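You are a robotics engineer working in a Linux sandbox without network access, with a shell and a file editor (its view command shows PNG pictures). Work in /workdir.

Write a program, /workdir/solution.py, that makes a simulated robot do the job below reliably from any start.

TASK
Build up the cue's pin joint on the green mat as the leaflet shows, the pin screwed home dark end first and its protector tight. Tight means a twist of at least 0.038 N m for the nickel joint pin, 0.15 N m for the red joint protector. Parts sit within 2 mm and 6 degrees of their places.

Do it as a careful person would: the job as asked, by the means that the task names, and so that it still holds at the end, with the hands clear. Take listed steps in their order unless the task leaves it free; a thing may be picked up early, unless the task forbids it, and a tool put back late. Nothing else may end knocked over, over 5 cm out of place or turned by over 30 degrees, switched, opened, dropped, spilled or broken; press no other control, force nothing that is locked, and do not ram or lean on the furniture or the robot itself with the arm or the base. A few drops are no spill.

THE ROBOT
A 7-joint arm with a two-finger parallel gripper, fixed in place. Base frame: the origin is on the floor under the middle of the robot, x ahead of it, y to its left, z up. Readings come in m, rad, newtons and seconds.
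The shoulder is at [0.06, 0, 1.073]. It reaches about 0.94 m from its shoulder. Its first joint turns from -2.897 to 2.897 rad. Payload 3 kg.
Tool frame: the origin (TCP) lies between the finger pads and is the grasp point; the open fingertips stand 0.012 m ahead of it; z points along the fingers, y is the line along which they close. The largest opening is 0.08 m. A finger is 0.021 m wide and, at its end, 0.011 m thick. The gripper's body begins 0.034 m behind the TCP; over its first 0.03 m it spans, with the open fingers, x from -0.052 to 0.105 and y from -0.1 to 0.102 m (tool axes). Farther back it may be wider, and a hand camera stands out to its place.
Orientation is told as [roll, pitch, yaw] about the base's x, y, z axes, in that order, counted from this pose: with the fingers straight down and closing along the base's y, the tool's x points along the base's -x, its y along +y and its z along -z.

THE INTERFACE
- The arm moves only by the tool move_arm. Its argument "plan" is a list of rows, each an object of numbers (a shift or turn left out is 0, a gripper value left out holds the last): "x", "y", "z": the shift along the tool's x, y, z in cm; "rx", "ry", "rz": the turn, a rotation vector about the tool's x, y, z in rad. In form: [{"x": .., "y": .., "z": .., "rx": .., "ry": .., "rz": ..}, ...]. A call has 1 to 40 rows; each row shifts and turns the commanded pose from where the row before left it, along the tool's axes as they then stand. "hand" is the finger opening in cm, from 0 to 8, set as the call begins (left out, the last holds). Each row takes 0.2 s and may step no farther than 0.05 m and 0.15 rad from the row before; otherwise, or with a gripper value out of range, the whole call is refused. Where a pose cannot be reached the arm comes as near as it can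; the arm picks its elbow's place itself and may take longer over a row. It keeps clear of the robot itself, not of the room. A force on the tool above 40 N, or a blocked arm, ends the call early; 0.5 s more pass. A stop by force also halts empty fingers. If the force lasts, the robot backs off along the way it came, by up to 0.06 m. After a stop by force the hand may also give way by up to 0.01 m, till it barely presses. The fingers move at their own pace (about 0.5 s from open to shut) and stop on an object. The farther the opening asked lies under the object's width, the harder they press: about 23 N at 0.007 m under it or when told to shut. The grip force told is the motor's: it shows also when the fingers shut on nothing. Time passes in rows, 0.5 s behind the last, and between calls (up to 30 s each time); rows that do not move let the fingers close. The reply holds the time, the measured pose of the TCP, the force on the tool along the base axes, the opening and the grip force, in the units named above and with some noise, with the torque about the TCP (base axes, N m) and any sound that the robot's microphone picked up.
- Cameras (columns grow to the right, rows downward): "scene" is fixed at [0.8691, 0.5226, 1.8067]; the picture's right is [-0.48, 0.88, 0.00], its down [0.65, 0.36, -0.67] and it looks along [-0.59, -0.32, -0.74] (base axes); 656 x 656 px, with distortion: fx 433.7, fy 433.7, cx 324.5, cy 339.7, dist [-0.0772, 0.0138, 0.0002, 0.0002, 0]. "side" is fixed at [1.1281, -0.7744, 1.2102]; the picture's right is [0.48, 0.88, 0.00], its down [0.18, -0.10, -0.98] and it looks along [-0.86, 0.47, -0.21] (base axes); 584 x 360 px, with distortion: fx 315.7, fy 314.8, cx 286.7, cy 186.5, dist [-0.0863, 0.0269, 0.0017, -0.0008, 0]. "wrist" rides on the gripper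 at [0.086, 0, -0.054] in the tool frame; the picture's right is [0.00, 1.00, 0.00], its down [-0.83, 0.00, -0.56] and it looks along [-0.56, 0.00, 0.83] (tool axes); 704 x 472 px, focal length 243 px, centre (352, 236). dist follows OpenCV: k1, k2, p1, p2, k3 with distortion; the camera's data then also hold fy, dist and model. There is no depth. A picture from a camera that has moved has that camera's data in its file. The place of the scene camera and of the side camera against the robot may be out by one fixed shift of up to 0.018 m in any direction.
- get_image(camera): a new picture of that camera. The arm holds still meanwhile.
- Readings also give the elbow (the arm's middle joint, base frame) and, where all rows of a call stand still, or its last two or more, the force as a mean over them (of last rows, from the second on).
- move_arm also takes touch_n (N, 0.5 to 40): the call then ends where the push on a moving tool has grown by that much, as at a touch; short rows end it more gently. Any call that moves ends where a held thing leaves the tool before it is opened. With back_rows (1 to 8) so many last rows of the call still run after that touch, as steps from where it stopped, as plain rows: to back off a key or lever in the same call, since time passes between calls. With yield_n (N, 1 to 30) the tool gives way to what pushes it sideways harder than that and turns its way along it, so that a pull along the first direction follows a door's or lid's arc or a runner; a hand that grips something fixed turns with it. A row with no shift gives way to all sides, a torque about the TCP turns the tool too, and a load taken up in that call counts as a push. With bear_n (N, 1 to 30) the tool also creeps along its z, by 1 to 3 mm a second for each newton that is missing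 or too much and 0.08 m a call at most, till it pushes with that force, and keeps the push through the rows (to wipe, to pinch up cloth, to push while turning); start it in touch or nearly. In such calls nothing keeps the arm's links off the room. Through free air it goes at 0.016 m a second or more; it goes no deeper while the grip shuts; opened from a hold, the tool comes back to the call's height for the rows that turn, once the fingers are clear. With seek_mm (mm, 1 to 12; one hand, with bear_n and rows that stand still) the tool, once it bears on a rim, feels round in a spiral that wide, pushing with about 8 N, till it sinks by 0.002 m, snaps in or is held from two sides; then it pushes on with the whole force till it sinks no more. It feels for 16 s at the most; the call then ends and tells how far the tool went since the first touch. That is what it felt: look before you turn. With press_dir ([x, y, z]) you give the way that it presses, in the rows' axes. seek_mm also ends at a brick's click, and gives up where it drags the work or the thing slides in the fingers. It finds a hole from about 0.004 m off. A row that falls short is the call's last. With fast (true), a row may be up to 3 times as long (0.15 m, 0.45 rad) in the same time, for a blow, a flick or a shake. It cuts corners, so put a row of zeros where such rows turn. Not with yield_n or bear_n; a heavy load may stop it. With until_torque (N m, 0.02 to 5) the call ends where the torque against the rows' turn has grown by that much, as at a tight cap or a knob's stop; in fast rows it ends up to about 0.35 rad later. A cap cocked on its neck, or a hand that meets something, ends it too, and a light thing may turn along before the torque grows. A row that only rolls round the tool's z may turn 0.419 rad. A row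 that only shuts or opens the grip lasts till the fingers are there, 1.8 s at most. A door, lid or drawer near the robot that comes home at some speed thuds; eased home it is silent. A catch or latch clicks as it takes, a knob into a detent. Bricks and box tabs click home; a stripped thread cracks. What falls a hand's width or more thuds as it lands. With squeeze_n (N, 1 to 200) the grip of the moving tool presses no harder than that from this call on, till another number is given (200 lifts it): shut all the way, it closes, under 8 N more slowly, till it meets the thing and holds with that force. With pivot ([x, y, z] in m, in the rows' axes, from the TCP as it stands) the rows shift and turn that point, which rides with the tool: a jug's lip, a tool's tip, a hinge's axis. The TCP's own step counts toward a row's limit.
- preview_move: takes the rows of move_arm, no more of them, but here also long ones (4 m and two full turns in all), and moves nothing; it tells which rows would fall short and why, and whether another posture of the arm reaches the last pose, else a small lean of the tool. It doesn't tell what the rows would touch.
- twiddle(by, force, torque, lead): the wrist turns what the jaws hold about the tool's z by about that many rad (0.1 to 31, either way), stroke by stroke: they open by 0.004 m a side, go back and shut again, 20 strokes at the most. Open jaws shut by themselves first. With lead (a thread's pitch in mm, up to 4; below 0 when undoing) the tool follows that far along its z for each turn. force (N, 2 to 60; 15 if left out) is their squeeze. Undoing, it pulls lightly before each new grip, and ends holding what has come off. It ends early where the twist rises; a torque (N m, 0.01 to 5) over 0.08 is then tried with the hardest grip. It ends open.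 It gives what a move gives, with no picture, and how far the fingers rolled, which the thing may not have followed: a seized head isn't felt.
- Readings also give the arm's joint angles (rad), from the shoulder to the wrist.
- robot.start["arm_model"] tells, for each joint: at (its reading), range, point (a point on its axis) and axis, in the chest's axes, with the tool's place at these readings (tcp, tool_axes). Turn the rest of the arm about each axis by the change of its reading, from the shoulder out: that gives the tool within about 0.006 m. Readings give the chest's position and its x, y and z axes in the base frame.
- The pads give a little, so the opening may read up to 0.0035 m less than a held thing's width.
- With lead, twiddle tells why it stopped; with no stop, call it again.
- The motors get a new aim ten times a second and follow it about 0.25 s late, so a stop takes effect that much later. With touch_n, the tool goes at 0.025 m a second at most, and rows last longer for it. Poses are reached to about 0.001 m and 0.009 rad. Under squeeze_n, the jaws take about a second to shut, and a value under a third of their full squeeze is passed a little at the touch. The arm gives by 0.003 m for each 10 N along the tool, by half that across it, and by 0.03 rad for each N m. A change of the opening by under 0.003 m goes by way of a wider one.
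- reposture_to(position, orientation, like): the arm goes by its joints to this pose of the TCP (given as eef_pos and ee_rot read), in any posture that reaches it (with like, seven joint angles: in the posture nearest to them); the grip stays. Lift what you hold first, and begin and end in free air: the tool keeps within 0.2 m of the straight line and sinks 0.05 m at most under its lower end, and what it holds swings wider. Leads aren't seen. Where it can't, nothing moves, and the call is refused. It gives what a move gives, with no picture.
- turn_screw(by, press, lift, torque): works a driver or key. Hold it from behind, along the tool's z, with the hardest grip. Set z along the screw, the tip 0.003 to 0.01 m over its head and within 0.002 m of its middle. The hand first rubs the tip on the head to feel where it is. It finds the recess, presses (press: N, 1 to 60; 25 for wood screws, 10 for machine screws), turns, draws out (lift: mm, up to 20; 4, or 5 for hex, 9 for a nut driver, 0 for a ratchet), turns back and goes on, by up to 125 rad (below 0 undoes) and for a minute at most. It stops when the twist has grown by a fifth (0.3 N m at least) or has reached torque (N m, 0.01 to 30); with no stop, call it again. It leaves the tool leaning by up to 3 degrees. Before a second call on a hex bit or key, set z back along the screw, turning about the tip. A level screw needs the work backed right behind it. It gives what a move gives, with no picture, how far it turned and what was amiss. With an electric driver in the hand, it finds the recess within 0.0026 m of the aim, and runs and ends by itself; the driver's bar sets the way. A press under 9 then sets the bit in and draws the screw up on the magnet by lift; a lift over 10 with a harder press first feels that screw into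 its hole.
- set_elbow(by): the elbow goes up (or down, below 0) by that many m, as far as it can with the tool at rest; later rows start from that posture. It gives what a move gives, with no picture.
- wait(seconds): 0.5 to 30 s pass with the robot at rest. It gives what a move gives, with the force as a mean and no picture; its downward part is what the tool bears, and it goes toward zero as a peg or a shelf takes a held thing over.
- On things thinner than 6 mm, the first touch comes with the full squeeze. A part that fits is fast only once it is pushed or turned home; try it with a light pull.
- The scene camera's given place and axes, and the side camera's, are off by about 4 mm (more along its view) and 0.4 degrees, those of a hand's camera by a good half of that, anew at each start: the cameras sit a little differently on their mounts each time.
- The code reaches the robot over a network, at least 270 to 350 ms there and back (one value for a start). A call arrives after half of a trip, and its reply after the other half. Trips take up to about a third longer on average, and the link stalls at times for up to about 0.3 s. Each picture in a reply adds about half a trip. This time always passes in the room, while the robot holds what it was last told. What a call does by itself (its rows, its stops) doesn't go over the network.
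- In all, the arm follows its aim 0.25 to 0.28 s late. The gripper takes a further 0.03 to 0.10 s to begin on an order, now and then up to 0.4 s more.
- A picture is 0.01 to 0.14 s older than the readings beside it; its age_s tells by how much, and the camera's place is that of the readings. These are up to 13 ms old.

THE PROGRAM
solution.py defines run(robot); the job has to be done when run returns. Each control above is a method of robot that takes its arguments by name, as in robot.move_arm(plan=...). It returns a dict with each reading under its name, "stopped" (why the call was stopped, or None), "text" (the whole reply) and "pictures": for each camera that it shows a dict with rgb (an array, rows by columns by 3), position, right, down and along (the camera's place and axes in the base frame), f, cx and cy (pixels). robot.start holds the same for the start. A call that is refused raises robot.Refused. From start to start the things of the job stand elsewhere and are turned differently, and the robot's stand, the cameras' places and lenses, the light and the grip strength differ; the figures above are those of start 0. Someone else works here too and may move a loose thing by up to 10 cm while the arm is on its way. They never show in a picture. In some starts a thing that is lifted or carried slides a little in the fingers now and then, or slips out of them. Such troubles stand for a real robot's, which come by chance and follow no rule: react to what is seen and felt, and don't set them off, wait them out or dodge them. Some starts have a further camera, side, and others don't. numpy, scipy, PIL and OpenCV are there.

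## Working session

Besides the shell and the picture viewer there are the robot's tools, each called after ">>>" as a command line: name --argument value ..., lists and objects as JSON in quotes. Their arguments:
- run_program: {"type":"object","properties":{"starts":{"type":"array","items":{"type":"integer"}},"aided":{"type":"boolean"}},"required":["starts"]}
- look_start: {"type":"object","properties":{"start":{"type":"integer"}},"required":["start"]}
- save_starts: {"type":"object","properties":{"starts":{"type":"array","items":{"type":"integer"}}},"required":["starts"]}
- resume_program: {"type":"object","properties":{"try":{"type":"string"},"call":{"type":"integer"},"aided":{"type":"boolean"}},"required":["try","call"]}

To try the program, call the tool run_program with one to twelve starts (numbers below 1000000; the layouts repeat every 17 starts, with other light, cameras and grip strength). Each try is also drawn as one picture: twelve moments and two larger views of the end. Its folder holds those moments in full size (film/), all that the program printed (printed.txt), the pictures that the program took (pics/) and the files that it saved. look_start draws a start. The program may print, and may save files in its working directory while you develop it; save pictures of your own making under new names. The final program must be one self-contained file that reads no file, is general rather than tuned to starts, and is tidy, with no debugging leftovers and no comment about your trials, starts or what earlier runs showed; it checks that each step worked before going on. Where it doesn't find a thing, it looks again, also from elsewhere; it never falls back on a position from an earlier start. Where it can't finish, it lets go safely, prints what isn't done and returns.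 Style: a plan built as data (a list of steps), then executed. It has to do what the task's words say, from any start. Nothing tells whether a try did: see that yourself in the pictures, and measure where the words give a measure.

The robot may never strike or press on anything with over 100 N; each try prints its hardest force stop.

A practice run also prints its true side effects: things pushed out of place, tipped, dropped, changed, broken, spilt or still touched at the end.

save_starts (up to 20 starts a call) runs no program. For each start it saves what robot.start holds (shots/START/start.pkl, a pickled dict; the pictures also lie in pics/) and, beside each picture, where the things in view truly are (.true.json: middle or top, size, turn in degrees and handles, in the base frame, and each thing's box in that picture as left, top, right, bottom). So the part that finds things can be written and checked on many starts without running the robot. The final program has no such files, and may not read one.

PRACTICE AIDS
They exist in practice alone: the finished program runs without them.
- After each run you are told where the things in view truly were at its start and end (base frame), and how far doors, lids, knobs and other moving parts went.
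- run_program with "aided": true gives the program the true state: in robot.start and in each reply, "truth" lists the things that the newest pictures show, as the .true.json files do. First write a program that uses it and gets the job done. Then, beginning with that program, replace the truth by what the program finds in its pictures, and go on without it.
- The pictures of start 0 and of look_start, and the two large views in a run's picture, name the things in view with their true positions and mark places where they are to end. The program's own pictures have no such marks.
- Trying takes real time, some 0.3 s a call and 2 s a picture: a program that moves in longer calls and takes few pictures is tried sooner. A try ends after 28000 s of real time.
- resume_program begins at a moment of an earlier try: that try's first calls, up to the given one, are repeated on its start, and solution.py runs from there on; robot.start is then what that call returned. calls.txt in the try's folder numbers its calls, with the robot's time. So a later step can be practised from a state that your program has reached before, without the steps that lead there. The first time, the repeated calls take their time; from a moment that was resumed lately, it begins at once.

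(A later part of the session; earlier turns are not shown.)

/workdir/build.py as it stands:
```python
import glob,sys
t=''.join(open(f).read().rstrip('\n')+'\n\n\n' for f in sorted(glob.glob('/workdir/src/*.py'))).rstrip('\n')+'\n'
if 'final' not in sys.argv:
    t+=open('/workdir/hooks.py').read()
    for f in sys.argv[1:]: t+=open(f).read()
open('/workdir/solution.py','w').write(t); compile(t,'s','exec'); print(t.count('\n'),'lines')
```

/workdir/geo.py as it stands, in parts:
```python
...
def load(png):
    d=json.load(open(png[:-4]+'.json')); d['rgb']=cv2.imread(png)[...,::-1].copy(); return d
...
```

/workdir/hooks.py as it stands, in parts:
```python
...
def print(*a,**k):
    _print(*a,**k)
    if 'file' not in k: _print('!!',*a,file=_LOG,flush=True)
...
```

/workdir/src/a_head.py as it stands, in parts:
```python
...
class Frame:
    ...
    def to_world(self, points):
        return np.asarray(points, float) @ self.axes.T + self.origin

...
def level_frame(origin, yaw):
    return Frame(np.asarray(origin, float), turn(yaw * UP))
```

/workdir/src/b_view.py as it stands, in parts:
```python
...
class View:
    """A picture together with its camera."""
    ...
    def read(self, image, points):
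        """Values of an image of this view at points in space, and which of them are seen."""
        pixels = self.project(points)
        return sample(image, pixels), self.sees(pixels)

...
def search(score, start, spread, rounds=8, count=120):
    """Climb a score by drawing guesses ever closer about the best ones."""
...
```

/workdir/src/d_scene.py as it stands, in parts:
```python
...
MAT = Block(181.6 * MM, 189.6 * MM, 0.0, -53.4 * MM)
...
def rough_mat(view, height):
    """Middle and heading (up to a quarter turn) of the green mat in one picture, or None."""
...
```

>>> run_program --starts '[400,401,402,403,404,405,406,407,408]'

```text
start 400: the program ran to its end; ended at 996 s after 289 calls; force stops 0; side effects: none; picture: runs/046_start400/film.png
truly, at the start (base frame, m): black joint ring middle [0.136, 0.51, 0.742], turned -132.0 degrees; purple stitch ring middle [0.232, 0.664, 0.743], turned 151.0 degrees; brass joint ring middle [0.146, 0.665, 0.742], turned 147.0 degrees; cream joint collar middle [0.45, 0.667, 0.748], turned -84.0 degrees; nickel joint pin middle [0.391, 0.585, 0.788], turned -4.0 degrees; red joint protector middle [0.258, 0.507, 0.764], turned -90.0 degrees; white mailer right front ear middle [-0.138, 0.567, 0.741], turned to -0.0 degrees (shut 90.0, open 0.0); blue chalk box middle [0.04, 0.628, 0.751], turned 8.0 degrees; white mailer right inner wall middle [-0.062, 0.65, 0.741], turned to 0.0 degrees (shut 90.0, open 0.0); white mailer right wall top middle [-0.095, 0.65, 0.741], turned to 0.0 degrees (shut 90.0, open 0.0); white mailer right outer wall middle [-0.128, 0.65, 0.741], turned to -0.0 degrees (shut 90.0, open 0.0); white mailer front wall middle [-0.245, 0.566, 0.741], turned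 to 0.0 degrees (shut 90.0, open 0.0); white mailer middle [-0.245, 0.65, 0.741], turned 0.0 degrees; green tip tin middle [0.04, 0.723, 0.748], turned -6.0 degrees
truly, at the end (base frame, m): black joint ring middle [0.29, 0.753, 0.794], turned 162.0 degrees; purple stitch ring middle [0.29, 0.753, 0.799], turned 148.0 degrees; brass joint ring middle [0.29, 0.753, 0.804], turned 138.0 degrees; cream joint collar middle [0.29, 0.753, 0.814], turned -70.0 degrees; red joint protector middle [0.29, 0.753, 0.847], turned -82.0 degrees; joint parts board middle [0.31, 0.59, 0.755], turned -4.0 degrees; screw-in bumper middle [0.61, 0.733, 0.875], turned 0.0 degrees; pin joint leaflet middle [0.226, 0.932, 0.873], turned 18.0 degrees; cream butt cap middle [0.61, 0.733, 0.872], turned 0.0 degrees; red trim ring middle [0.61, 0.733, 0.858], turned 0.0 degrees; black stitch ring middle [0.61, 0.733, 0.853], turned 0.0 degrees; blue chalk box middle [0.04, 0.628, 0.751], turned 8.0 degrees; green tip tin middle [0.04, 0.723, 0.748], turned -6.0 degrees; cracked sleeve middle [0.61, 0.733, 0.818], turned 0.0 degrees; white mailer right inner wall middle [-0.062, 0.65, 0.741], turned to 0.0 degrees (shut 90.0, open 0.0)
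truly, parts that move: white mailer right front ear turns from 90 (shut) to 0 (open) degrees: -0 at the start, -0 to -0 on the way, -0 at the end; white mailer right inner wall turns from 90 (shut) to 0 (open) degrees: 0 at the start, 0 to 0 on the way, 0 at the end; white mailer right wall top turns from 90 (shut) to 0 (open) degrees: 0 at the start, 0 to 0 on the way, 0 at the end; white mailer right outer wall turns from 90 (shut) to 0 (open) degrees: -0 at the start, -0 to -0 on the way, -0 at the end; white mailer front wall turns from 90 (shut) to 0 (open) degrees: 0 at the start, 0 to 0 on the way, 0 at the end; white mailer right back ear turns from 90 (shut) to 0 (open) degrees: 0 at the start, 0 to 0 on the way, 0 at the end; white mailer right lid wing turns from 90 (shut) to 0 (open) degrees: 0 at the start, 0 to 0 on the way, 0 at the end
find the green mat: the hand did not get to its goal
put on the black joint ring: the black joint ring is no longer where it was
The pin joint is built.

start 401: the program ran to its end; ended at 1106 s after 322 calls; force stops 0; side effects: none; picture: runs/046_start401/film.png
truly, at the start (base frame, m): black joint ring middle [0.399, 0.508, 0.742], turned 83.0 degrees; purple stitch ring middle [0.246, 0.399, 0.743], turned -17.0 degrees; brass joint ring middle [0.535, 0.514, 0.742], turned -35.0 degrees; cream joint collar middle [0.438, 0.519, 0.748], turned 102.0 degrees; nickel joint pin middle [0.471, 0.453, 0.788], turned 0.0 degrees; red joint protector middle [0.383, 0.382, 0.764], turned -133.0 degrees; green tip tin middle [0.14, 0.573, 0.748], turned -6.0 degrees; blue chalk box middle [0.14, 0.478, 0.751], turned 8.0 degrees; white mailer right inner wall middle [0.038, 0.5, 0.741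], turned to 0.0 degrees (shut 90.0, open 0.0); white mailer right wall top middle [0.005, 0.5, 0.741], turned to 0.0 degrees (shut 90.0, open 0.0); white mailer right outer wall middle [-0.028, 0.5, 0.741], turned to -0.0 degrees (shut 90.0, open 0.0); white mailer right back ear middle [-0.038, 0.583, 0.741], turned to 0.0 degrees (shut 90.0, open 0.0); white mailer right front ear middle [-0.038, 0.417, 0.741], turned to -0.0 degrees (shut 90.0, open 0.0); white mailer right lid wing middle [-0.044, 0.669, 0.741], turned to 0.0 degrees (shut 90.0, open 0.0); white mailer middle [-0.145, 0.5, 0.741], turned 0.0 degrees; white mailer back wall middle [-0.145, 0.585, 0.741], turned to -0.0 degrees (shut 90.0, open 0.0)
truly, at the end (base frame, m): black joint ring middle [0.39, 0.603, 0.794], turned 49.0 degrees; purple stitch ring middle [0.39, 0.603, 0.799], turned -26.0 degrees; brass joint ring middle [0.39, 0.603, 0.804], turned -30.0 degrees; cream joint collar middle [0.39, 0.603, 0.814], turned 87.0 degrees; nickel joint pin middle [0.39, 0.603, 0.822], turned 8.0 degrees; red joint protector middle [0.39, 0.603, 0.847], turned -124.0 degrees; joint parts board middle [0.39, 0.453, 0.755], turned 0.0 degrees; screw-in bumper middle [0.71, 0.583, 0.875], turned 0.0 degrees; cream butt cap middle [0.71, 0.583, 0.872], turned 0.0 degrees; blue chalk box middle [0.14, 0.478, 0.751], turned 8.0 degrees; cracked sleeve middle [0.71, 0.583, 0.818], turned 0.0 degrees; pin joint leaflet middle [0.342, 0.814, 0.873], turned 2.0 degrees; green tip tin middle [0.14, 0.573, 0.748], turned -6.0 degrees; white mailer right inner wall middle [0.038, 0.5, 0.741], turned to 0.0 degrees (shut 90.0, open 0.0)
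truly, parts that move: white mailer right inner wall turns from 90 (shut) to 0 (open) degrees: 0 at the start, 0 to 0 on the way, 0 at the end; white mailer right wall top turns from 90 (shut) to 0 (open) degrees: 0 at the start, 0 to 0 on the way, 0 at the end; white mailer right outer wall turns from 90 (shut) to 0 (open) degrees: -0 at the start, -0 to -0 on the way, -0 at the end; white mailer right back ear turns from 90 (shut) to 0 (open) degrees: 0 at the start, 0 to 0 on the way, 0 at the end; white mailer right front ear turns from 90 (shut) to 0 (open) degrees: -0 at the start, -0 to -0 on the way, -0 at the end; white mailer right lid wing turns from 90 (shut) to 0 (open) degrees: 0 at the start, 0 to 0 on the way, 0 at the end; white mailer back wall turns from 90 (shut) to 0 (open) degrees: -0 at the start, -0 to -0 on the way, -0 at the end; white mailer front wall turns from 90 (shut) to 0 (open) degrees: 0 at the start, 0 to 0 on the way, 0 at the end
put on the black joint ring: a move was stopped (stopped in row 11: the held thing left the tool; the commanded pose is now the measured one)
The pin joint is built.

start 402: the program ran to its end; ended at 893 s after 262 calls; force stops 0; side effects: none; picture: runs/046_start402/film.png
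truly, at the start (base frame, m): black joint ring middle [0.147, 0.521, 0.742], turned -176.0 degrees; purple stitch ring middle [0.166, 0.678, 0.743], turned 95.0 degrees; brass joint ring middle [0.218, 0.548, 0.742], turned -174.0 degrees; cream joint collar middle [0.274, 0.682, 0.748], turned 35.0 degrees; nickel joint pin middle [0.321, 0.603, 0.788], turned 0.0 degrees; red joint protector middle [0.328, 0.724, 0.764], turned 166.0 degrees; joint parts board middle [0.24, 0.603, 0.755], turned 0.0 degrees; blue chalk box middle [-0.01, 0.628, 0.751], turned 8.0 degrees
truly, at the end (base frame, m): black joint ring middle [0.24, 0.753, 0.794], turned 177.0 degrees; purple stitch ring middle [0.24, 0.753, 0.799], turned 87.0 degrees; brass joint ring middle [0.24, 0.753, 0.804], turned -173.0 degrees; cream joint collar middle [0.24, 0.753, 0.814], turned 43.0 degrees; red joint protector middle [0.24, 0.753, 0.847], turned 136.0 degrees; joint parts board middle [0.24, 0.603, 0.755], turned 0.0 degrees; pin joint leaflet middle [0.192, 0.928, 0.873], turned -5.0 degrees; cream butt cap middle [0.56, 0.733, 0.872], turned 0.0 degrees; blue chalk box middle [-0.01, 0.628, 0.751], turned 8.0 degrees; cracked sleeve middle [0.56, 0.733, 0.818], turned 0.0 degrees; green tip tin middle [-0.01, 0.723, 0.748], turned -6.0 degrees; white mailer right inner wall middle [-0.112, 0.65, 0.741], turned to 0.0 degrees (shut 90.0, open 0.0)
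truly, parts that move: white mailer right inner wall turns from 90 (shut) to 0 (open) degrees: 0 at the start, 0 to 0 on the way, 0 at the end; white mailer right wall top turns from 90 (shut) to 0 (open) degrees: 0 at the start, 0 to 0 on the way, 0 at the end; white mailer right outer wall turns from 90 (shut) to 0 (open) degrees: -0 at the start, -0 to -0 on the way, -0 at the end; white mailer right front ear turns from 90 (shut) to 0 (open) degrees: -0 at the start, -0 to -0 on the way, -0 at the end; white mailer right back ear turns from 90 (shut) to 0 (open) degrees: 0 at the start, 0 to 0 on the way, 0 at the end; white mailer right lid wing turns from 90 (shut) to 0 (open) degrees: 0 at the start, 0 to 0 on the way, 0 at the end; white mailer front wall turns from 90 (shut) to 0 (open) degrees: 0 at the start, 0 to 0 on the way, 0 at the end
The pin joint is built.

start 403: the program ran to its end; ended at 1006 s after 289 calls; force stops 0; side effects: none; picture: runs/046_start403/film.png
truly, at the start (base frame, m): black joint ring middle [0.468, 0.431, 0.742], turned 111.0 degrees; purple stitch ring middle [0.212, 0.429, 0.743], turned 2.0 degrees; brass joint ring middle [0.42, 0.572, 0.742], turned 102.0 degrees; cream joint collar middle [0.34, 0.48, 0.758], turned 105.0 degrees; nickel joint pin middle [0.464, 0.508, 0.788], turned -1.0 degrees; red joint protector middle [0.519, 0.624, 0.764], turned -21.0 degrees; blue chalk box middle [0.14, 0.528, 0.751], turned 8.0 degrees; white mailer right inner wall middle [0.038, 0.55, 0.741], turned to 0.0 degrees (shut 90.0, open 0.0); white mailer right front ear middle [-0.038, 0.467, 0.741], turned to -0.0 degrees (shut 90.0, open 0.0); green tip tin middle [0.14, 0.623, 0.748],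 turned -6.0 degrees; white mailer right outer wall middle [-0.028, 0.55, 0.741], turned to -0.0 degrees (shut 90.0, open 0.0); joint parts board middle [0.383, 0.509, 0.755], turned -1.0 degrees; white mailer front wall middle [-0.145, 0.466, 0.741], turned to 0.0 degrees (shut 90.0, open 0.0); white mailer right back ear middle [-0.038, 0.633, 0.741], turned to 0.0 degrees (shut 90.0, open 0.0); white mailer middle [-0.145, 0.55, 0.741], turned 0.0 degrees
truly, at the end (base frame, m): black joint ring middle [0.39, 0.653, 0.794], turned 122.0 degrees; purple stitch ring middle [0.39, 0.653, 0.799], turned 39.0 degrees; brass joint ring middle [0.39, 0.653, 0.804], turned 88.0 degrees; cream joint collar middle [0.39, 0.653, 0.814], turned 98.0 degrees; red joint protector middle [0.39, 0.653, 0.847], turned -13.0 degrees; joint parts board middle [0.383, 0.509, 0.755], turned -1.0 degrees; screw-in bumper middle [0.71, 0.633, 0.875], turned 0.0 degrees; cream butt cap middle [0.71, 0.633, 0.872], turned 0.0 degrees; blue chalk box middle [0.14, 0.528, 0.751], turned 8.0 degrees; cracked sleeve middle [0.71, 0.633, 0.818], turned 0.0 degrees; green tip tin middle [0.14, 0.623, 0.748], turned -6.0 degrees; pin joint leaflet middle [0.321, 0.889, 0.873], turned -18.0 degrees; white mailer right inner wall middle [0.038, 0.55, 0.741], turned to 0.0 degrees (shut 90.0, open 0.0)
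truly, parts that move: white mailer right inner wall turns from 90 (shut) to 0 (open) degrees: 0 at the start, 0 to 0 on the way, 0 at the end; white mailer right front ear turns from 90 (shut) to 0 (open) degrees: -0 at the start, -0 to -0 on the way, -0 at the end; white mailer right outer wall turns from 90 (shut) to 0 (open) degrees: -0 at the start, -0 to -0 on the way, -0 at the end; white mailer front wall turns from 90 (shut) to 0 (open) degrees: 0 at the start, 0 to 0 on the way, 0 at the end; white mailer right back ear turns from 90 (shut) to 0 (open) degrees: 0 at the start, 0 to 0 on the way, 0 at the end; white mailer right wall top turns from 90 (shut) to 0 (open) degrees: 0 at the start, 0 to 0 on the way, 0 at the end; white mailer right lid wing turns from 90 (shut) to 0 (open) degrees: 0 at the start, 0 to 0 on the way, 0 at the end; white mailer back wall turns from 90 (shut) to 0 (open) degrees: -0 at the start, -0 to -0 on the way, -0 at the end
tighten the protector: the red joint protector does not take the twist
The pin joint is built.

start 404: the program ran to its end; ended at 1007 s after 292 calls; force stops 0; side effects: none; picture: runs/046_start404/film.png
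truly, at the start (base frame, m): black joint ring middle [0.376, 0.378, 0.742], turned 96.0 degrees; purple stitch ring middle [0.11, 0.414, 0.743], turned 123.0 degrees; brass joint ring middle [0.19, 0.465, 0.752], turned 72.0 degrees; cream joint collar middle [0.426, 0.377, 0.748], turned 132.0 degrees; nickel joint pin middle [0.371, 0.453, 0.788], turned 0.0 degrees; red joint protector middle [0.283, 0.521, 0.764], turned -42.0 degrees; joint parts board middle [0.29, 0.453, 0.755], turned 0.0 degrees
truly, at the end (base frame, m): purple stitch ring middle [0.29, 0.603, 0.799], turned -177.0 degrees; brass joint ring middle [0.29, 0.603, 0.804], turned 13.0 degrees; cream joint collar middle [0.29, 0.603, 0.814], turned 139.0 degrees; red joint protector middle [0.29, 0.603, 0.847], turned -46.0 degrees; joint parts board middle [0.29, 0.453, 0.755], turned 0.0 degrees; screw-in bumper middle [0.61, 0.583, 0.875], turned 0.0 degrees; cream butt cap middle [0.61, 0.583, 0.872], turned 0.0 degrees; cracked sleeve middle [0.61, 0.583, 0.818], turned 0.0 degrees; blue chalk box middle [0.04, 0.478, 0.751], turned 8.0 degrees; green tip tin middle [0.04, 0.573, 0.748], turned -6.0 degrees; pin joint leaflet middle [0.217, 0.858, 0.873], turned 16.0 degrees; white mailer right inner wall middle [-0.062, 0.5, 0.741], turned to 0.0 degrees (shut 90.0, open 0.0)
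truly, parts that move: white mailer right inner wall turns from 90 (shut) to 0 (open) degrees: 0 at the start, 0 to 0 on the way, 0 at the end; white mailer right wall top turns from 90 (shut) to 0 (open) degrees: 0 at the start, 0 to 0 on the way, 0 at the end; white mailer right outer wall turns from 90 (shut) to 0 (open) degrees: -0 at the start, -0 to -0 on the way, -0 at the end; white mailer right front ear turns from 90 (shut) to 0 (open) degrees: -0 at the start, -0 to -0 on the way, -0 at the end; white mailer right back ear turns from 90 (shut) to 0 (open) degrees: 0 at the start, 0 to 0 on the way, 0 at the end; white mailer front wall turns from 90 (shut) to 0 (open) degrees: 0 at the start, 0 to 0 on the way, 0 at the end; white mailer right lid wing turns from 90 (shut) to 0 (open) degrees: 0 at the start, 0 to 0 on the way, 0 at the end
put on the protector: the red joint protector is no longer where it was
The pin joint is built.

start 405: the program ran to its end; ended at 910 s after 266 calls; force stops 0; side effects: none; picture: runs/046_start405/film.png
truly, at the start (base frame, m): purple stitch ring middle [0.32, 0.419, 0.743], turned 85.0 degrees; cream joint collar middle [0.022, 0.417, 0.748], turned -68.0 degrees; nickel joint pin middle [0.271, 0.503, 0.788], turned 0.0 degrees; red joint protector middle [0.359, 0.581, 0.764], turned 168.0 degrees; sleeve middle [0.615, 0.508, 0.772], turned 0.0 degrees; screw-in bumper middle [0.51, 0.633, 0.875], turned 0.0 degrees; cream butt cap middle [0.51, 0.633, 0.872], turned 0.0 degrees; red trim ring middle [0.51, 0.633, 0.858], turned 0.0 degrees; black stitch ring middle [0.51, 0.633, 0.853], turned 0.0 degrees; joint parts board middle [0.19, 0.503, 0.755], turned 0.0 degrees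; cracked sleeve middle [0.51, 0.633, 0.818], turned 0.0 degrees
truly, at the end (base frame, m): black joint ring middle [0.19, 0.653, 0.794], turned -44.0 degrees; purple stitch ring middle [0.19, 0.653, 0.799], turned 102.0 degrees; brass joint ring middle [0.19, 0.653, 0.804], turned -136.0 degrees; cream joint collar middle [0.19, 0.653, 0.814], turned -106.0 degrees; red joint protector middle [0.19, 0.653, 0.847], turned 174.0 degrees; joint parts board middle [0.19, 0.503, 0.755], turned 0.0 degrees; cream butt cap middle [0.51, 0.633, 0.872], turned 0.0 degrees; blue chalk box middle [-0.06, 0.528, 0.751], turned 8.0 degrees; cracked sleeve middle [0.51, 0.633, 0.818], turned 0.0 degrees; green tip tin middle [-0.06, 0.623, 0.748], turned -6.0 degrees; pin joint leaflet middle [0.135, 0.904, 0.873], turned 5.0 degrees; white mailer right inner wall middle [-0.162, 0.55, 0.741], turned to 0.0 degrees (shut 90.0, open 0.0)
truly, parts that move: white mailer right inner wall turns from 90 (shut) to 0 (open) degrees: 0 at the start, 0 to 0 on the way, 0 at the end; white mailer right wall top turns from 90 (shut) to 0 (open) degrees: 0 at the start, 0 to 0 on the way, 0 at the end; white mailer right outer wall turns from 90 (shut) to 0 (open) degrees: -0 at the start, -0 to -0 on the way, -0 at the end; white mailer right front ear turns from 90 (shut) to 0 (open) degrees: -0 at the start, -0 to -0 on the way, -0 at the end; white mailer right back ear turns from 90 (shut) to 0 (open) degrees: 0 at the start, 0 to 0 on the way, 0 at the end; white mailer right lid wing turns from 90 (shut) to 0 (open) degrees: 0 at the start, 0 to 0 on the way, 0 at the end; white mailer front wall turns from 90 (shut) to 0 (open) degrees: 0 at the start, 0 to 0 on the way, 0 at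 the end; white mailer back wall turns from 90 (shut) to 0 (open) degrees: -0 at the start, -0 to -0 on the way, -0 at the end
The pin joint is built.

start 406: the program ran to its end; ended at 927 s after 273 calls; force stops 0; side effects: none; picture: runs/046_start406/film.png
truly, at the start (base frame, m): black joint ring middle [0.334, 0.483, 0.742], turned -36.0 degrees; purple stitch ring middle [0.3, 0.598, 0.748], turned 111.0 degrees; brass joint ring middle [0.158, 0.577, 0.742], turned -157.0 degrees; cream joint collar middle [0.229, 0.604, 0.752], turned -41.0 degrees; nickel joint pin middle [0.413, 0.554, 0.788], turned -2.0 degrees; red joint protector middle [0.229, 0.727, 0.764], turned 84.0 degrees; joint parts board middle [0.332, 0.557, 0.755], turned -2.0 degrees; blue chalk box middle [0.09, 0.578, 0.751], turned 8.0 degrees; green tip tin middle [0.09, 0.673, 0.748], turned -6.0 degrees; white mailer right inner wall middle [-0.012, 0.6, 0.741], turned to 0.0 degrees (shut 90.0, open 0.0); white mailer right front ear middle [-0.088, 0.517, 0.741], turned to -0.0 degrees (shut 90.0, open 0.0); white mailer right outer wall middle [-0.078, 0.6, 0.741], turned to -0.0 degrees (shut 90.0, open 0.0)
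truly, at the end (base frame, m): black joint ring middle [0.34, 0.703, 0.794], turned -21.0 degrees; purple stitch ring middle [0.34, 0.703, 0.799], turned 108.0 degrees; brass joint ring middle [0.34, 0.703, 0.804], turned 111.0 degrees; cream joint collar middle [0.34, 0.703, 0.814], turned -47.0 degrees; nickel joint pin middle [0.34, 0.703, 0.822], turned 13.0 degrees; red joint protector middle [0.34, 0.703, 0.847], turned 69.0 degrees; joint parts board middle [0.332, 0.557, 0.755], turned -2.0 degrees; screw-in bumper middle [0.66, 0.683, 0.875], turned 0.0 degrees; cream butt cap middle [0.66, 0.683, 0.872], turned 0.0 degrees; blue chalk box middle [0.09, 0.578, 0.751], turned 8.0 degrees; cracked sleeve middle [0.66, 0.683, 0.818], turned 0.0 degrees; green tip tin middle [0.09, 0.673, 0.748], turned -6.0 degrees; pin joint leaflet middle [0.288, 0.975, 0.873], turned 5.0 degrees; white mailer right inner wall middle [-0.012, 0.6, 0.741], turned to 0.0 degrees (shut 90.0, open 0.0)
truly, parts that move: white mailer right inner wall turns from 90 (shut) to 0 (open) degrees: 0 at the start, 0 to 0 on the way, 0 at the end; white mailer right front ear turns from 90 (shut) to 0 (open) degrees: -0 at the start, -0 to -0 on the way, -0 at the end; white mailer right outer wall turns from 90 (shut) to 0 (open) degrees: -0 at the start, -0 to -0 on the way, -0 at the end; white mailer right wall top turns from 90 (shut) to 0 (open) degrees: 0 at the start, 0 to 0 on the way, 0 at the end; white mailer right back ear turns from 90 (shut) to 0 (open) degrees: 0 at the start, 0 to 0 on the way, 0 at the end; white mailer right lid wing turns from 90 (shut) to 0 (open) degrees: 0 at the start, 0 to 0 on the way, 0 at the end; white mailer front wall turns from 90 (shut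) to 0 (open) degrees: 0 at the start, 0 to 0 on the way, 0 at the end; white mailer back wall turns from 90 (shut) to 0 (open) degrees: -0 at the start, -0 to -0 on the way, -0 at the end
The pin joint is built.

start 407: the program ran to its end; ended at 877 s after 263 calls; force stops 0; side effects: none; picture: runs/046_start407/film.png
truly, at the start (base frame, m): black joint ring middle [0.732, -0.019, 0.742], turned 119.0 degrees; purple stitch ring middle [0.62, 0.296, 0.743], turned -95.0 degrees; brass joint ring middle [0.517, 0.155, 0.742], turned -60.0 degrees; cream joint collar middle [0.808, 0.086, 0.748], turned -28.0 degrees; nickel joint pin middle [0.638, 0.095, 0.788], turned -45.0 degrees; red joint protector middle [0.644, 0.35, 0.764], turned 100.0 degrees; joint parts board middle [0.581, 0.152, 0.755], turned -45.0 degrees
truly, at the end (base frame, m): purple stitch ring middle [0.737, 0.257, 0.799], turned -94.0 degrees; brass joint ring middle [0.738, 0.257, 0.804], turned -60.0 degrees; cream joint collar middle [0.737, 0.257, 0.814], turned 2.0 degrees; red joint protector middle [0.738, 0.257, 0.847], turned 100.0 degrees; joint parts board middle [0.581, 0.152, 0.755], turned -45.0 degrees; cream butt cap middle [0.95, 0.016, 0.872], turned -45.0 degrees; blue chalk box middle [0.472, 0.345, 0.751], turned -37.0 degrees; pin joint leaflet middle [0.823, 0.444, 0.873], turned -48.0 degrees; cracked sleeve middle [0.95, 0.016, 0.818], turned -45.0 degrees; green tip tin middle [0.54, 0.412, 0.748], turned -51.0 degrees; white mailer right inner wall middle [0.416, 0.433, 0.741], turned to 0.0 degrees (shut 90.0, open 0.0)
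truly, parts that move: white mailer right inner wall turns from 90 (shut) to 0 (open) degrees: 0 at the start, 0 to 0 on the way, 0 at the end; white mailer right wall top turns from 90 (shut) to 0 (open) degrees: 0 at the start, 0 to 0 on the way, 0 at the end; white mailer right outer wall turns from 90 (shut) to 0 (open) degrees: -0 at the start, -0 to -0 on the way, -0 at the end; white mailer right front ear turns from 90 (shut) to 0 (open) degrees: -0 at the start, -0 to -0 on the way, -0 at the end; white mailer right back ear turns from 90 (shut) to 0 (open) degrees: 0 at the start, 0 to 0 on the way, 0 at the end; white mailer right lid wing turns from 90 (shut) to 0 (open) degrees: 0 at the start, 0 to 0 on the way, 0 at the end; white mailer back wall turns from 90 (shut) to 0 (open) degrees: -0 at the start, -0 to -0 on the way, -0 at the end; white mailer front wall turns from 90 (shut) to 0 (open) degrees: 0 at the start, 0 to 0 on the way, 0 at the end
The pin joint is built.

start 408: the program ran to its end; ended at 966 s after 273 calls; force stops 0; side effects: none; picture: runs/046_start408/film.png
truly, at the start (base frame, m): black joint ring middle [0.177, 0.398, 0.742], turned -114.0 degrees; purple stitch ring middle [0.395, 0.512, 0.743], turned 178.0 degrees; cream joint collar middle [0.259, 0.496, 0.753], turned 34.0 degrees; nickel joint pin middle [0.371, 0.453, 0.788], turned 0.0 degrees; red joint protector middle [0.391, 0.389, 0.751], turned -180.0 degrees; joint parts board middle [0.29, 0.453, 0.755], turned 0.0 degrees; screw-in bumper middle [0.61, 0.583, 0.875], turned 0.0 degrees; cream butt cap middle [0.61, 0.583, 0.872], turned 0.0 degrees; black stitch ring middle [0.61, 0.583, 0.853], turned 0.0 degrees
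truly, at the end (base frame, m): purple stitch ring middle [0.29, 0.603, 0.799], turned 177.0 degrees; brass joint ring middle [0.29, 0.603, 0.804], turned 134.0 degrees; cream joint collar middle [0.29, 0.603, 0.814], turned 37.0 degrees; red joint protector middle [0.29, 0.603, 0.847], turned -134.0 degrees; joint parts board middle [0.29, 0.453, 0.755], turned 0.0 degrees; screw-in bumper middle [0.61, 0.583, 0.875], turned 0.0 degrees; cream butt cap middle [0.61, 0.583, 0.872], turned 0.0 degrees; blue chalk box middle [0.04, 0.478, 0.751], turned 8.0 degrees; cracked sleeve middle [0.61, 0.583, 0.818], turned 0.0 degrees; green tip tin middle [0.04, 0.573, 0.748], turned -6.0 degrees; pin joint leaflet middle [0.247, 0.857, 0.873], turned 7.0 degrees; white mailer right inner wall middle [-0.062, 0.5, 0.741], turned to 0.0 degrees (shut 90.0, open 0.0)
truly, parts that move: white mailer right inner wall turns from 90 (shut) to 0 (open) degrees: 0 at the start, 0 to 0 on the way, 0 at the end; white mailer right wall top turns from 90 (shut) to 0 (open) degrees: 0 at the start, 0 to 0 on the way, 0 at the end; white mailer right outer wall turns from 90 (shut) to 0 (open) degrees: -0 at the start, -0 to -0 on the way, -0 at the end; white mailer right front ear turns from 90 (shut) to 0 (open) degrees: -0 at the start, -0 to -0 on the way, -0 at the end; white mailer right back ear turns from 90 (shut) to 0 (open) degrees: 0 at the start, 0 to 0 on the way, 0 at the end; white mailer right lid wing turns from 90 (shut) to 0 (open) degrees: 0 at the start, 0 to 0 on the way, 0 at the end; white mailer front wall turns from 90 (shut) to 0 (open) degrees: 0 at the start, 0 to 0 on the way, 0 at the end
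The pin joint is built.
```

View /workdir/runs/046_start400/film.png

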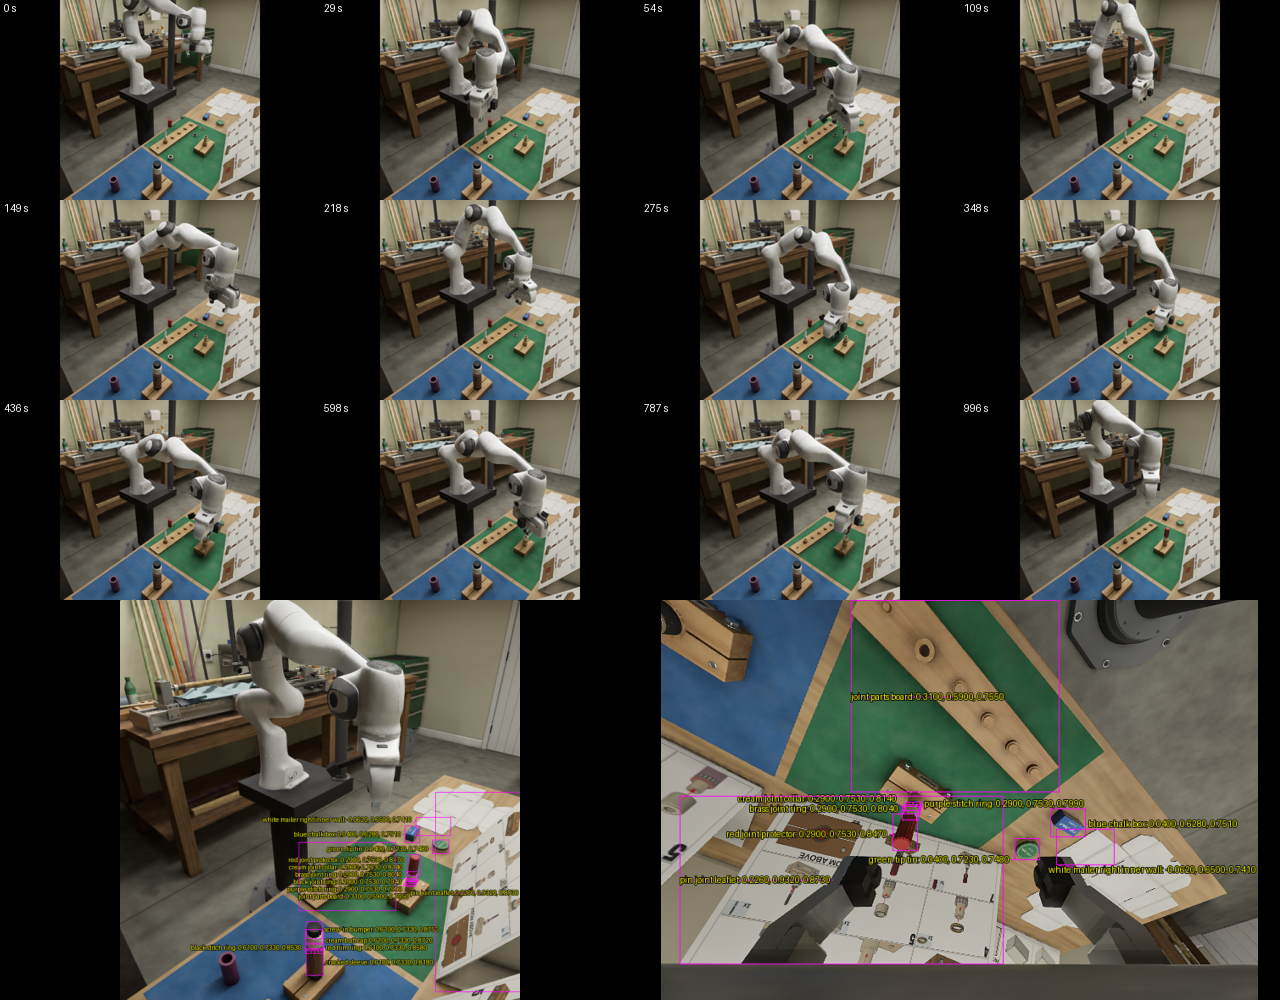

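```bash
cd /workdir && head -14 runs/046_start400/calls.txt; ls runs/046_start400/pics | head -14 | tr '\n' ' '; echo; awk '{printf "%s:%s:%s ", $1,$2,substr($4,1,4)} END{print ""}' <(tail -52 runs/046_start403/calls.txt); python - <<'E'
import json,glob
for f in sorted(glob.glob('/workdir/runs/046_start400/pics/*wrist.json'))[:7]:
    d=json.load(open(f)); print(f[-16:],d['position'],d['along'])
E
```

```text
1 4.1 s move_arm
2 8.8 s move_arm
3 9.1 s get_image
4 10.6 s move_arm
5 10.9 s get_image
6 12.4 s move_arm
7 12.7 s get_image
8 17.1 s move_arm
9 23.3 s move_arm
10 23.6 s get_image
11 29.2 s move_arm
12 29.5 s get_image
13 32.3 s move_arm
14 32.5 s get_image
000_scene.json 000_scene.png 000_side.json 000_side.png 000_wrist.json 000_wrist.png 004_wrist.json 004_wrist.png 006_wrist.json 006_wrist.png 008_wrist.json 008_wrist.png 013_wrist.json 013_wrist.png 
238:744.7:move 239:745.0:get_ 240:747.6:move 241:750.6:move 242:754.5:move 243:757.5:move 244:806.1:twid 245:860.3:twid 246:861.7:move 247:864.0:move 248:865.6:move 249:867.8:move 250:868.1:get_ 251:872.3:move 252:872.6:get_ 253:876.7:move 254:877.0:get_ 255:879.8:move 256:883.0:move 257:887.3:move 258:890.3:move 259:902.7:move 260:916.4:move 261:925.2:move 262:926.8:move 263:929.0:move 264:930.6:move 265:934.5:move 266:934.8:get_ 267:938.8:move 268:939.1:get_ 269:943.2:move 270:943.5:get_ 271:946.3:move 272:947.5:move 273:949.1:move 274:951.0:move 275:955.2:move 276:958.2:move 277:959.8:move 278:970.7:move 279:983.9:move 280:985.6:move 281:987.8:move 282:989.4:move 283:993.4:move 284:993.7:get_ 285:997.7:move 286:998.1:get_ 287:1002.1:move 288:1002.4:get_ 289:1006.0:move 
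s/000_wrist.json [-0.1443, 0.4484, 1.1374] [0.5617, 0.0006, -0.8273]
s/004_wrist.json [0.2896, 0.514, 1.1807] [0.1653, 0.5387, -0.8261]
s/006_wrist.json [0.223, 0.538, 1.1745] [0.1656, 0.538, -0.8265]
s/008_wrist.json [0.156, 0.5583, 1.1736] [0.1649, 0.5386, -0.8262]
s/013_wrist.json [0.4419, 0.7368, 0.9935] [-0.4868, -0.286, -0.8254]
s/016_wrist.json [0.4202, 0.5062, 0.9848] [-0.1359, 0.5504, -0.8238]
s/018_wrist.json [0.2918, 0.5886, 0.9846] [-0.0006, 0.5631, -0.8264]
```

```bash
cd /workdir; python build.py
```

```text
1850 lines
```

>>> run_program --starts '[400,403]'

```text
start 400: the program ran to its end; ended at 955 s after 290 calls; force stops 0; side effects: none; picture: runs/047_start400/film.png
truly, at the start (base frame, m): black joint ring middle [0.136, 0.51, 0.742], turned -132.0 degrees; purple stitch ring middle [0.232, 0.664, 0.743], turned 151.0 degrees; brass joint ring middle [0.146, 0.665, 0.742], turned 147.0 degrees; cream joint collar middle [0.45, 0.667, 0.748], turned -84.0 degrees; nickel joint pin middle [0.391, 0.585, 0.788], turned -4.0 degrees; red joint protector middle [0.258, 0.507, 0.764], turned -90.0 degrees; white mailer right front ear middle [-0.138, 0.567, 0.741], turned to -0.0 degrees (shut 90.0, open 0.0); blue chalk box middle [0.04, 0.628, 0.751], turned 8.0 degrees; white mailer right inner wall middle [-0.062, 0.65, 0.741], turned to 0.0 degrees (shut 90.0, open 0.0); white mailer right wall top middle [-0.095, 0.65, 0.741], turned to 0.0 degrees (shut 90.0, open 0.0); white mailer right outer wall middle [-0.128, 0.65, 0.741], turned to -0.0 degrees (shut 90.0, open 0.0); white mailer front wall middle [-0.245, 0.566, 0.741], turned to 0.0 degrees (shut 90.0, open 0.0); white mailer middle [-0.245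, 0.65, 0.741], turned 0.0 degrees; green tip tin middle [0.04, 0.723, 0.748], turned -6.0 degrees
truly, at the end (base frame, m): black joint ring middle [0.29, 0.753, 0.794], turned 127.0 degrees; purple stitch ring middle [0.29, 0.753, 0.799], turned 151.0 degrees; brass joint ring middle [0.29, 0.753, 0.804], turned 139.0 degrees; cream joint collar middle [0.29, 0.753, 0.814], turned -69.0 degrees; red joint protector middle [0.29, 0.753, 0.847], turned -83.0 degrees; joint parts board middle [0.31, 0.591, 0.755], turned -4.0 degrees; screw-in bumper middle [0.61, 0.733, 0.875], turned 0.0 degrees; cream butt cap middle [0.61, 0.733, 0.872], turned 0.0 degrees; pin joint leaflet middle [0.226, 0.932, 0.873], turned 18.0 degrees; red trim ring middle [0.61, 0.733, 0.858], turned 0.0 degrees; black stitch ring middle [0.61, 0.733, 0.853], turned 0.0 degrees; blue chalk box middle [0.04, 0.628, 0.751], turned 8.0 degrees; cracked sleeve middle [0.61, 0.733, 0.818], turned 0.0 degrees; green tip tin middle [0.04, 0.723, 0.748], turned -6.0 degrees; white mailer right inner wall middle [-0.062, 0.65, 0.741], turned to 0.0 degrees (shut 90.0, open 0.0)
truly, parts that move: white mailer right front ear turns from 90 (shut) to 0 (open) degrees: -0 at the start, -0 to -0 on the way, -0 at the end; white mailer right inner wall turns from 90 (shut) to 0 (open) degrees: 0 at the start, 0 to 0 on the way, 0 at the end; white mailer right wall top turns from 90 (shut) to 0 (open) degrees: 0 at the start, 0 to 0 on the way, 0 at the end; white mailer right outer wall turns from 90 (shut) to 0 (open) degrees: -0 at the start, -0 to -0 on the way, -0 at the end; white mailer front wall turns from 90 (shut) to 0 (open) degrees: 0 at the start, 0 to 0 on the way, 0 at the end;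 white mailer right back ear turns from 90 (shut) to 0 (open) degrees: 0 at the start, 0 to 0 on the way, 0 at the end; white mailer right lid wing turns from 90 (shut) to 0 (open) degrees: 0 at the start, 0 to 0 on the way, 0 at the end
find the green mat: the hand did not get to its goal
put on the black joint ring: the black joint ring is no longer where it was
The pin joint is built.

start 403: the program ran to its end; ended at 1042 s after 299 calls; force stops 0; side effects: none; picture: runs/047_start403/film.png
truly, at the start (base frame, m): black joint ring middle [0.468, 0.431, 0.742], turned 111.0 degrees; purple stitch ring middle [0.212, 0.429, 0.743], turned 2.0 degrees; brass joint ring middle [0.42, 0.572, 0.742], turned 102.0 degrees; cream joint collar middle [0.34, 0.48, 0.758], turned 105.0 degrees; nickel joint pin middle [0.464, 0.508, 0.788], turned -1.0 degrees; red joint protector middle [0.519, 0.624, 0.764], turned -21.0 degrees; blue chalk box middle [0.14, 0.528, 0.751], turned 8.0 degrees; white mailer right inner wall middle [0.038, 0.55, 0.741], turned to 0.0 degrees (shut 90.0, open 0.0); white mailer right front ear middle [-0.038, 0.467, 0.741], turned to -0.0 degrees (shut 90.0, open 0.0); green tip tin middle [0.14, 0.623, 0.748], turned -6.0 degrees; white mailer right outer wall middle [-0.028, 0.55, 0.741], turned to -0.0 degrees (shut 90.0, open 0.0); joint parts board middle [0.383, 0.509, 0.755], turned -1.0 degrees; white mailer front wall middle [-0.145, 0.466, 0.741], turned to 0.0 degrees (shut 90.0, open 0.0); white mailer right back ear middle [-0.038, 0.633, 0.741], turned to 0.0 degrees (shut 90.0, open 0.0); white mailer middle [-0.145, 0.55, 0.741], turned 0.0 degrees
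truly, at the end (base frame, m): black joint ring middle [0.39, 0.653, 0.794], turned 126.0 degrees; purple stitch ring middle [0.39, 0.653, 0.799], turned 39.0 degrees; brass joint ring middle [0.39, 0.653, 0.804], turned 90.0 degrees; cream joint collar middle [0.39, 0.653, 0.814], turned 98.0 degrees; red joint protector middle [0.39, 0.653, 0.847], turned -13.0 degrees; joint parts board middle [0.384, 0.509, 0.755], turned -1.0 degrees; screw-in bumper middle [0.71, 0.633, 0.875], turned 0.0 degrees; cream butt cap middle [0.71, 0.633, 0.872], turned 0.0 degrees; blue chalk box middle [0.14, 0.528, 0.751], turned 8.0 degrees; cracked sleeve middle [0.71, 0.633, 0.818], turned 0.0 degrees; green tip tin middle [0.14, 0.623, 0.748], turned -6.0 degrees; pin joint leaflet middle [0.321, 0.889, 0.873], turned -18.0 degrees; white mailer right inner wall middle [0.038, 0.55, 0.741], turned to 0.0 degrees (shut 90.0, open 0.0)
truly, parts that move: white mailer right inner wall turns from 90 (shut) to 0 (open) degrees: 0 at the start, 0 to 0 on the way, 0 at the end; white mailer right front ear turns from 90 (shut) to 0 (open) degrees: -0 at the start, -0 to -0 on the way, -0 at the end; white mailer right outer wall turns from 90 (shut) to 0 (open) degrees: -0 at the start, -0 to -0 on the way, -0 at the end; white mailer front wall turns from 90 (shut) to 0 (open) degrees: 0 at the start, 0 to 0 on the way, 0 at the end; white mailer right back ear turns from 90 (shut) to 0 (open) degrees: 0 at the start, 0 to 0 on the way, 0 at the end; white mailer right lid wing turns from 90 (shut) to 0 (open) degrees: 0 at the start, 0 to 0 on the way, 0 at the end; white mailer right wall top turns from 90 (shut) to 0 (open) degrees: 0 at the start, 0 to 0 on the way, 0 at the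 end; white mailer back wall turns from 90 (shut) to 0 (open) degrees: -0 at the start, -0 to -0 on the way, -0 at the end
put on the brass joint ring: a move was stopped (stopped in row 11: the held thing left the tool; the commanded pose is now the measured one)
The pin joint is built.
```

```bash
cd /workdir && head -9 runs/047_start400/log.txt | cut -c1-330; echo; awk '/^STEP/{p=($0 ~ /tighten|screw the/); if(p)print $0} p && /until_torque|twiddle|CHECK/' runs/047_start403/log.txt | sed -E 's/ p [-0-9. ]+ r / r /; s/by=15 force=15 //' | cut -c1-170
```

```text
STEP find the green mat real 0 cpu 1
    #1 mv22 t4 p -125.8 393.1 1120.3 r 0.00 0.00 0.62 F 0.3 0.2 0.3 M 0.00 w 80.1 g 0 out of reach, approached as far as the arm can: row 5 (row 5: the arm would meet the robot's body; short by 0.01 m and 0.07 rad)
!! find the green mat: the hand did not get to its goal
STEP let go real 3 cpu 2
STEP find the green mat real 3 cpu 2
    #2 mv14 t9 p 317.7 594.7 1126.0 r -0.00 0.01 1.27 F 1.0 -0.7 -0.5 M 0.02 w 80.1 g 0 
    #4 mv3 t11 p 252.1 619.6 1121.8 r -0.01 -0.00 1.27 F 0.4 -1.1 -0.1 M -0.03 w 80.1 g 0 
    #6 mv3 t13 p 185.5 640.2 1119.8 r -0.00 -0.00 1.27 F 0.8 -0.4 -0.5 M -0.03 w 80.1 g 0 
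STEP find the parts real 12 cpu 6

STEP screw the pin home real 366 cpu 99
    #207 twiddle torque=0.057 lead=2.54 t619 r 0.00 0.00 -2.93 F -0.0 -0.1 -0.2 M 0.01 w 15.5 g 0 fingers rolled: 7.959 | strokes: 11
    #208 twiddle torque=0.057 lead=2.54 t668 r -0.00 0.01 0.90 F -0.1 0.2 0.0 M -0.01 w 15.5 g 0 fingers rolled: 14.992 | strokes: 6
    #209 twiddle torque=0.057 lead=2.54 t690 r 0.00 0.01 1.89 F 0.2 -0.2 -0.3 M 0.03 w 16.6 g 0 fingers rolled: 1.833 | strokes: 4 | stopped: the twist at the wrist rose 
  CHECK pic 50 True sc 0.49 over home 0.1
STEP tighten the pin real 450 cpu 101
    #223 mv40 until_torque=0.0494 t724 r 0.00 0.00 1.87 F 0.4 -0.3 -0.4 M 0.05 w 8.1 g 25 stopped in row 4: the torque grew by the amount asked
    #224 mv40 until_torque=0.0836 t733 r -0.00 0.00 1.67 F -0.1 0.4 -0.2 M 0.04 w 8.4 g 26 
    #225 mv40 until_torque=0.0836 t742 r 0.00 0.00 1.47 F -2.1 1.3 0.5 M 0.03 w 8.6 g 25 
  CHECK pic 53 True sc 0.48 over home -0.6
STEP screw the protector home real 528 cpu 106
    #272 twiddle torque=0.225 lead=2.54 t906 r 0.00 -0.01 -0.56 F 0.2 0.0 -0.3 M -0.01 w 34.5 g 0 fingers rolled: 14.992 | strokes: 6
    #273 twiddle torque=0.225 lead=2.54 t961 r 0.00 0.02 1.64 F 0.0 0.0 -0.0 M 0.02 w 34.3 g 0 fingers rolled: 10.297 | strokes: 6 | stopped: the twist at the wrist rose 
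  CHECK pic 63 True sc 0.72 over home -2.0
STEP tighten the protector real 604 cpu 108
    #287 mv40 until_torque=0.195 t996 r 0.00 -0.00 1.83 F 0.1 0.9 -0.1 M 0.02 w 21.6 g 25 stopped in row 14: the torque grew by the amount asked
    #288 mv40 until_torque=0.33 t1008 r 0.00 0.00 1.63 F 0.1 0.9 -0.5 M 0.19 w 21.1 g 25 
    #289 mv40 until_torque=0.33 t1020 r 0.00 0.00 1.44 F 0.1 -1.2 -0.4 M 0.32 w 21.3 g 25 
  CHECK pic 66 True sc 0.74 over home -2.3
```

>>> save_starts --starts '[400,417,418,419,420,421,422,423,424,425,426,427,428,429,430,431,432,433,434,443]'

```text
shots/400: start.pkl, pics/000_scene.true.json, pics/000_wrist.true.json, pics/000_side.true.json
shots/417: start.pkl, pics/000_scene.true.json, pics/000_wrist.true.json, pics/000_side.true.json
shots/418: start.pkl, pics/000_scene.true.json, pics/000_wrist.true.json, pics/000_side.true.json
shots/419: start.pkl, pics/000_scene.true.json, pics/000_wrist.true.json, pics/000_side.true.json
shots/420: start.pkl, pics/000_scene.true.json, pics/000_wrist.true.json, pics/000_side.true.json
shots/421: start.pkl, pics/000_scene.true.json, pics/000_wrist.true.json, pics/000_side.true.json
shots/422: start.pkl, pics/000_scene.true.json, pics/000_wrist.true.json, pics/000_side.true.json
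shots/423: start.pkl, pics/000_scene.true.json, pics/000_wrist.true.json, pics/000_side.true.json
shots/424: start.pkl, pics/000_scene.true.json, pics/000_wrist.true.json, pics/000_side.true.json
shots/425: start.pkl, pics/000_scene.true.json, pics/000_wrist.true.json, pics/000_side.true.json
shots/426: start.pkl, pics/000_scene.true.json, pics/000_wrist.true.json, pics/000_side.true.json
shots/427: start.pkl, pics/000_scene.true.json, pics/000_wrist.true.json, pics/000_side.true.json
shots/428: start.pkl, pics/000_scene.true.json, pics/000_wrist.true.json, pics/000_side.true.json
shots/429: start.pkl, pics/000_scene.true.json, pics/000_wrist.true.json, pics/000_side.true.json
shots/430: start.pkl, pics/000_scene.true.json, pics/000_wrist.true.json, pics/000_side.true.json
shots/431: start.pkl, pics/000_scene.true.json, pics/000_wrist.true.json, pics/000_side.true.json
shots/432: start.pkl, pics/000_scene.true.json, pics/000_wrist.true.json, pics/000_side.true.json
shots/433: start.pkl, pics/000_scene.true.json, pics/000_wrist.true.json, pics/000_side.true.json
shots/434: start.pkl, pics/000_scene.true.json, pics/000_wrist.true.json, pics/000_side.true.json
shots/443: start.pkl, pics/000_scene.true.json, pics/000_wrist.true.json, pics/000_side.true.json
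```

```bash
cd /workdir && ls shots | wc -l; ls shots | sort -n | tr '\n' ' '; ls shots/0 shots/0/pics 2>/dev/null; python -c "
import pickle;s=pickle.load(open('stations.pkl','rb'));print(type(s), len(s)); print(list(s.items())[:2] if isinstance(s,dict) else s[:2])" 2>&1 | cut -c1-400
```

```text
37
0 1 2 3 4 5 6 7 8 9 10 11 12 13 14 15 16 400 417 418 419 420 421 422 423 424 425 426 427 428 429 430 431 432 433 434 443 shots/0:
pics
start.pkl

shots/0/pics:
000_scene.json
000_scene.png
000_scene.true.json
000_side.json
000_side.png
000_side.true.json
000_wrist.json
000_wrist.png
000_wrist.true.json
<class 'dict'> 17
[(0, (array([0.28951156, 0.60348438, 0.73963762]), 0.0010148819415313054, array([0.2896339 , 0.45329906, 0.73963591]), 0.001741005464149919, array([ 4.4519253 , -0.57933486,  0.31283963], dtype=float32))), (1, (array([0.39001526, 0.60390969, 0.7394823 ]), -0.00039772287637413454, array([0.42133658, 0.42808556, 0.7394806 ]), -0.10102110165518612, array([ 4.47078   , -0.5368566 ,  0.34589344], dtype
```

```bash
cd /workdir && cat > /tmp/g.py <<'E'
import glob,json,re,pickle,sys,numpy as np
from PIL import Image
from multiprocessing import Pool
src=''.join(open(f).read()+'\n' for f in sorted(glob.glob('/workdir/src/*.py')))
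exec(compile(src,'s','exec'))
ST=pickle.load(open('/workdir/stations.pkl','rb'))
dirs={}
for d in sorted(glob.glob('/workdir/runs/*_start*'))+sorted(glob.glob('/workdir/shots/*')):
    m=re.search(r'(?:start|shots/)(\d+)$',d)
    if m and glob.glob(d+'/pics/000_scene.json'):
        n=int(m.group(1))
        w=json.load(open(d+'/pics/000_wrist.json'))
        if abs(w['along'][1])<0.02 and w['along'][0]>0.5 and w['position'][2]>1.0: dirs[n]=d
def pics(d):
    out={}
    for c in ('scene','wrist','side'):
        try: p=json.load(open(f'{d}/pics/000_{c}.json'))
        except FileNotFoundError: continue
        p['rgb']=np.array(Image.open(f'{d}/pics/000_{c}.png').convert('RGB')); out[c]=p
    return out
def true_mid(n):
    o,yaw=ST[n%17][:2]; return level_frame(o,yaw).to_world([0,MAT.y,0])
def one(n):
    P=pics(dirs[n]); h=P['wrist']['position'][2]-0.054-0.3
    r={}
    for c,p in P.items():
        g=rough_mat(View(p),h); r[c]=None if g is None else g[0]
    return n,h,r
if __name__=='__main__':
    print(list(pickle.load(open('/workdir/shots/400/start.pkl','rb'))['pictures']))
    with Pool(8) as p: R=p.map(one,sorted(dirs))
    print(len(R),'starts; heights',np.percentile([r[1] for r in R],[0,50,100]))
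    for c in ('scene','wrist','side'):
        e=[(n,r[c]) for n,h,r in R if c in r]
        found=[(n,g) for n,g in e if g is not None]
        bad=[(n,g.round(2).tolist()) for n,g in found if np.linalg.norm((g-true_mid(n))[:2])>0.12]
        print(c,len(e),'found',len(found),'bad',bad, 'none' if c=='scene' else '', [n for n,g in e if g is None] if c=='scene' else '')
        print('   err',np.percentile([np.linalg.norm((g-true_mid(n))[:2]) for n,g in found],[50,90,99]).round(3), 'z',np.percentile([g[2] for n,g in found],[0,5,50,95,100]).round(2))
E
python /tmp/g.py
```

```text
['scene', 'wrist', 'side']
96 starts; heights [0.7127 0.7754 0.8218]
scene 96 found 95 bad [(2, [0.51, 0.65, 0.66]), (215, [0.36, 0.79, 0.61]), (400, [-0.47, 0.16, 0.93]), (402, [0.36, 0.72, 0.61]), (419, [0.37, 0.77, 0.59])] none [213]
   err [0.031 0.081 0.198] z [0.59 0.65 0.7  0.72 0.93]
wrist 96 found 79 bad [(212, [0.43, 0.76, 0.62]), (426, [0.49, 0.71, 0.57]), (443, [0.46, 0.68, 0.6])]  
   err [0.017 0.079 0.157] z [0.57 0.65 0.73 0.74 0.74]
side 96 found 68 bad [(2, [0.55, 0.62, 0.66]), (14, [0.06, 0.55, 0.78]), (90, [0.25, 0.56, 0.78]), (96, [0.4, 0.82, 0.66]), (215, [0.37, 0.72, 0.69]), (301, [0.25, 0.59, 0.77]), (310, [0.04, 0.49, 0.77]), (313, [0.21, 0.55, 0.76]), (419, [0.43, 0.8, 0.64])]  
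   err [0.064 0.133 0.202] z [0.64 0.69 0.71 0.77 0.78]
```

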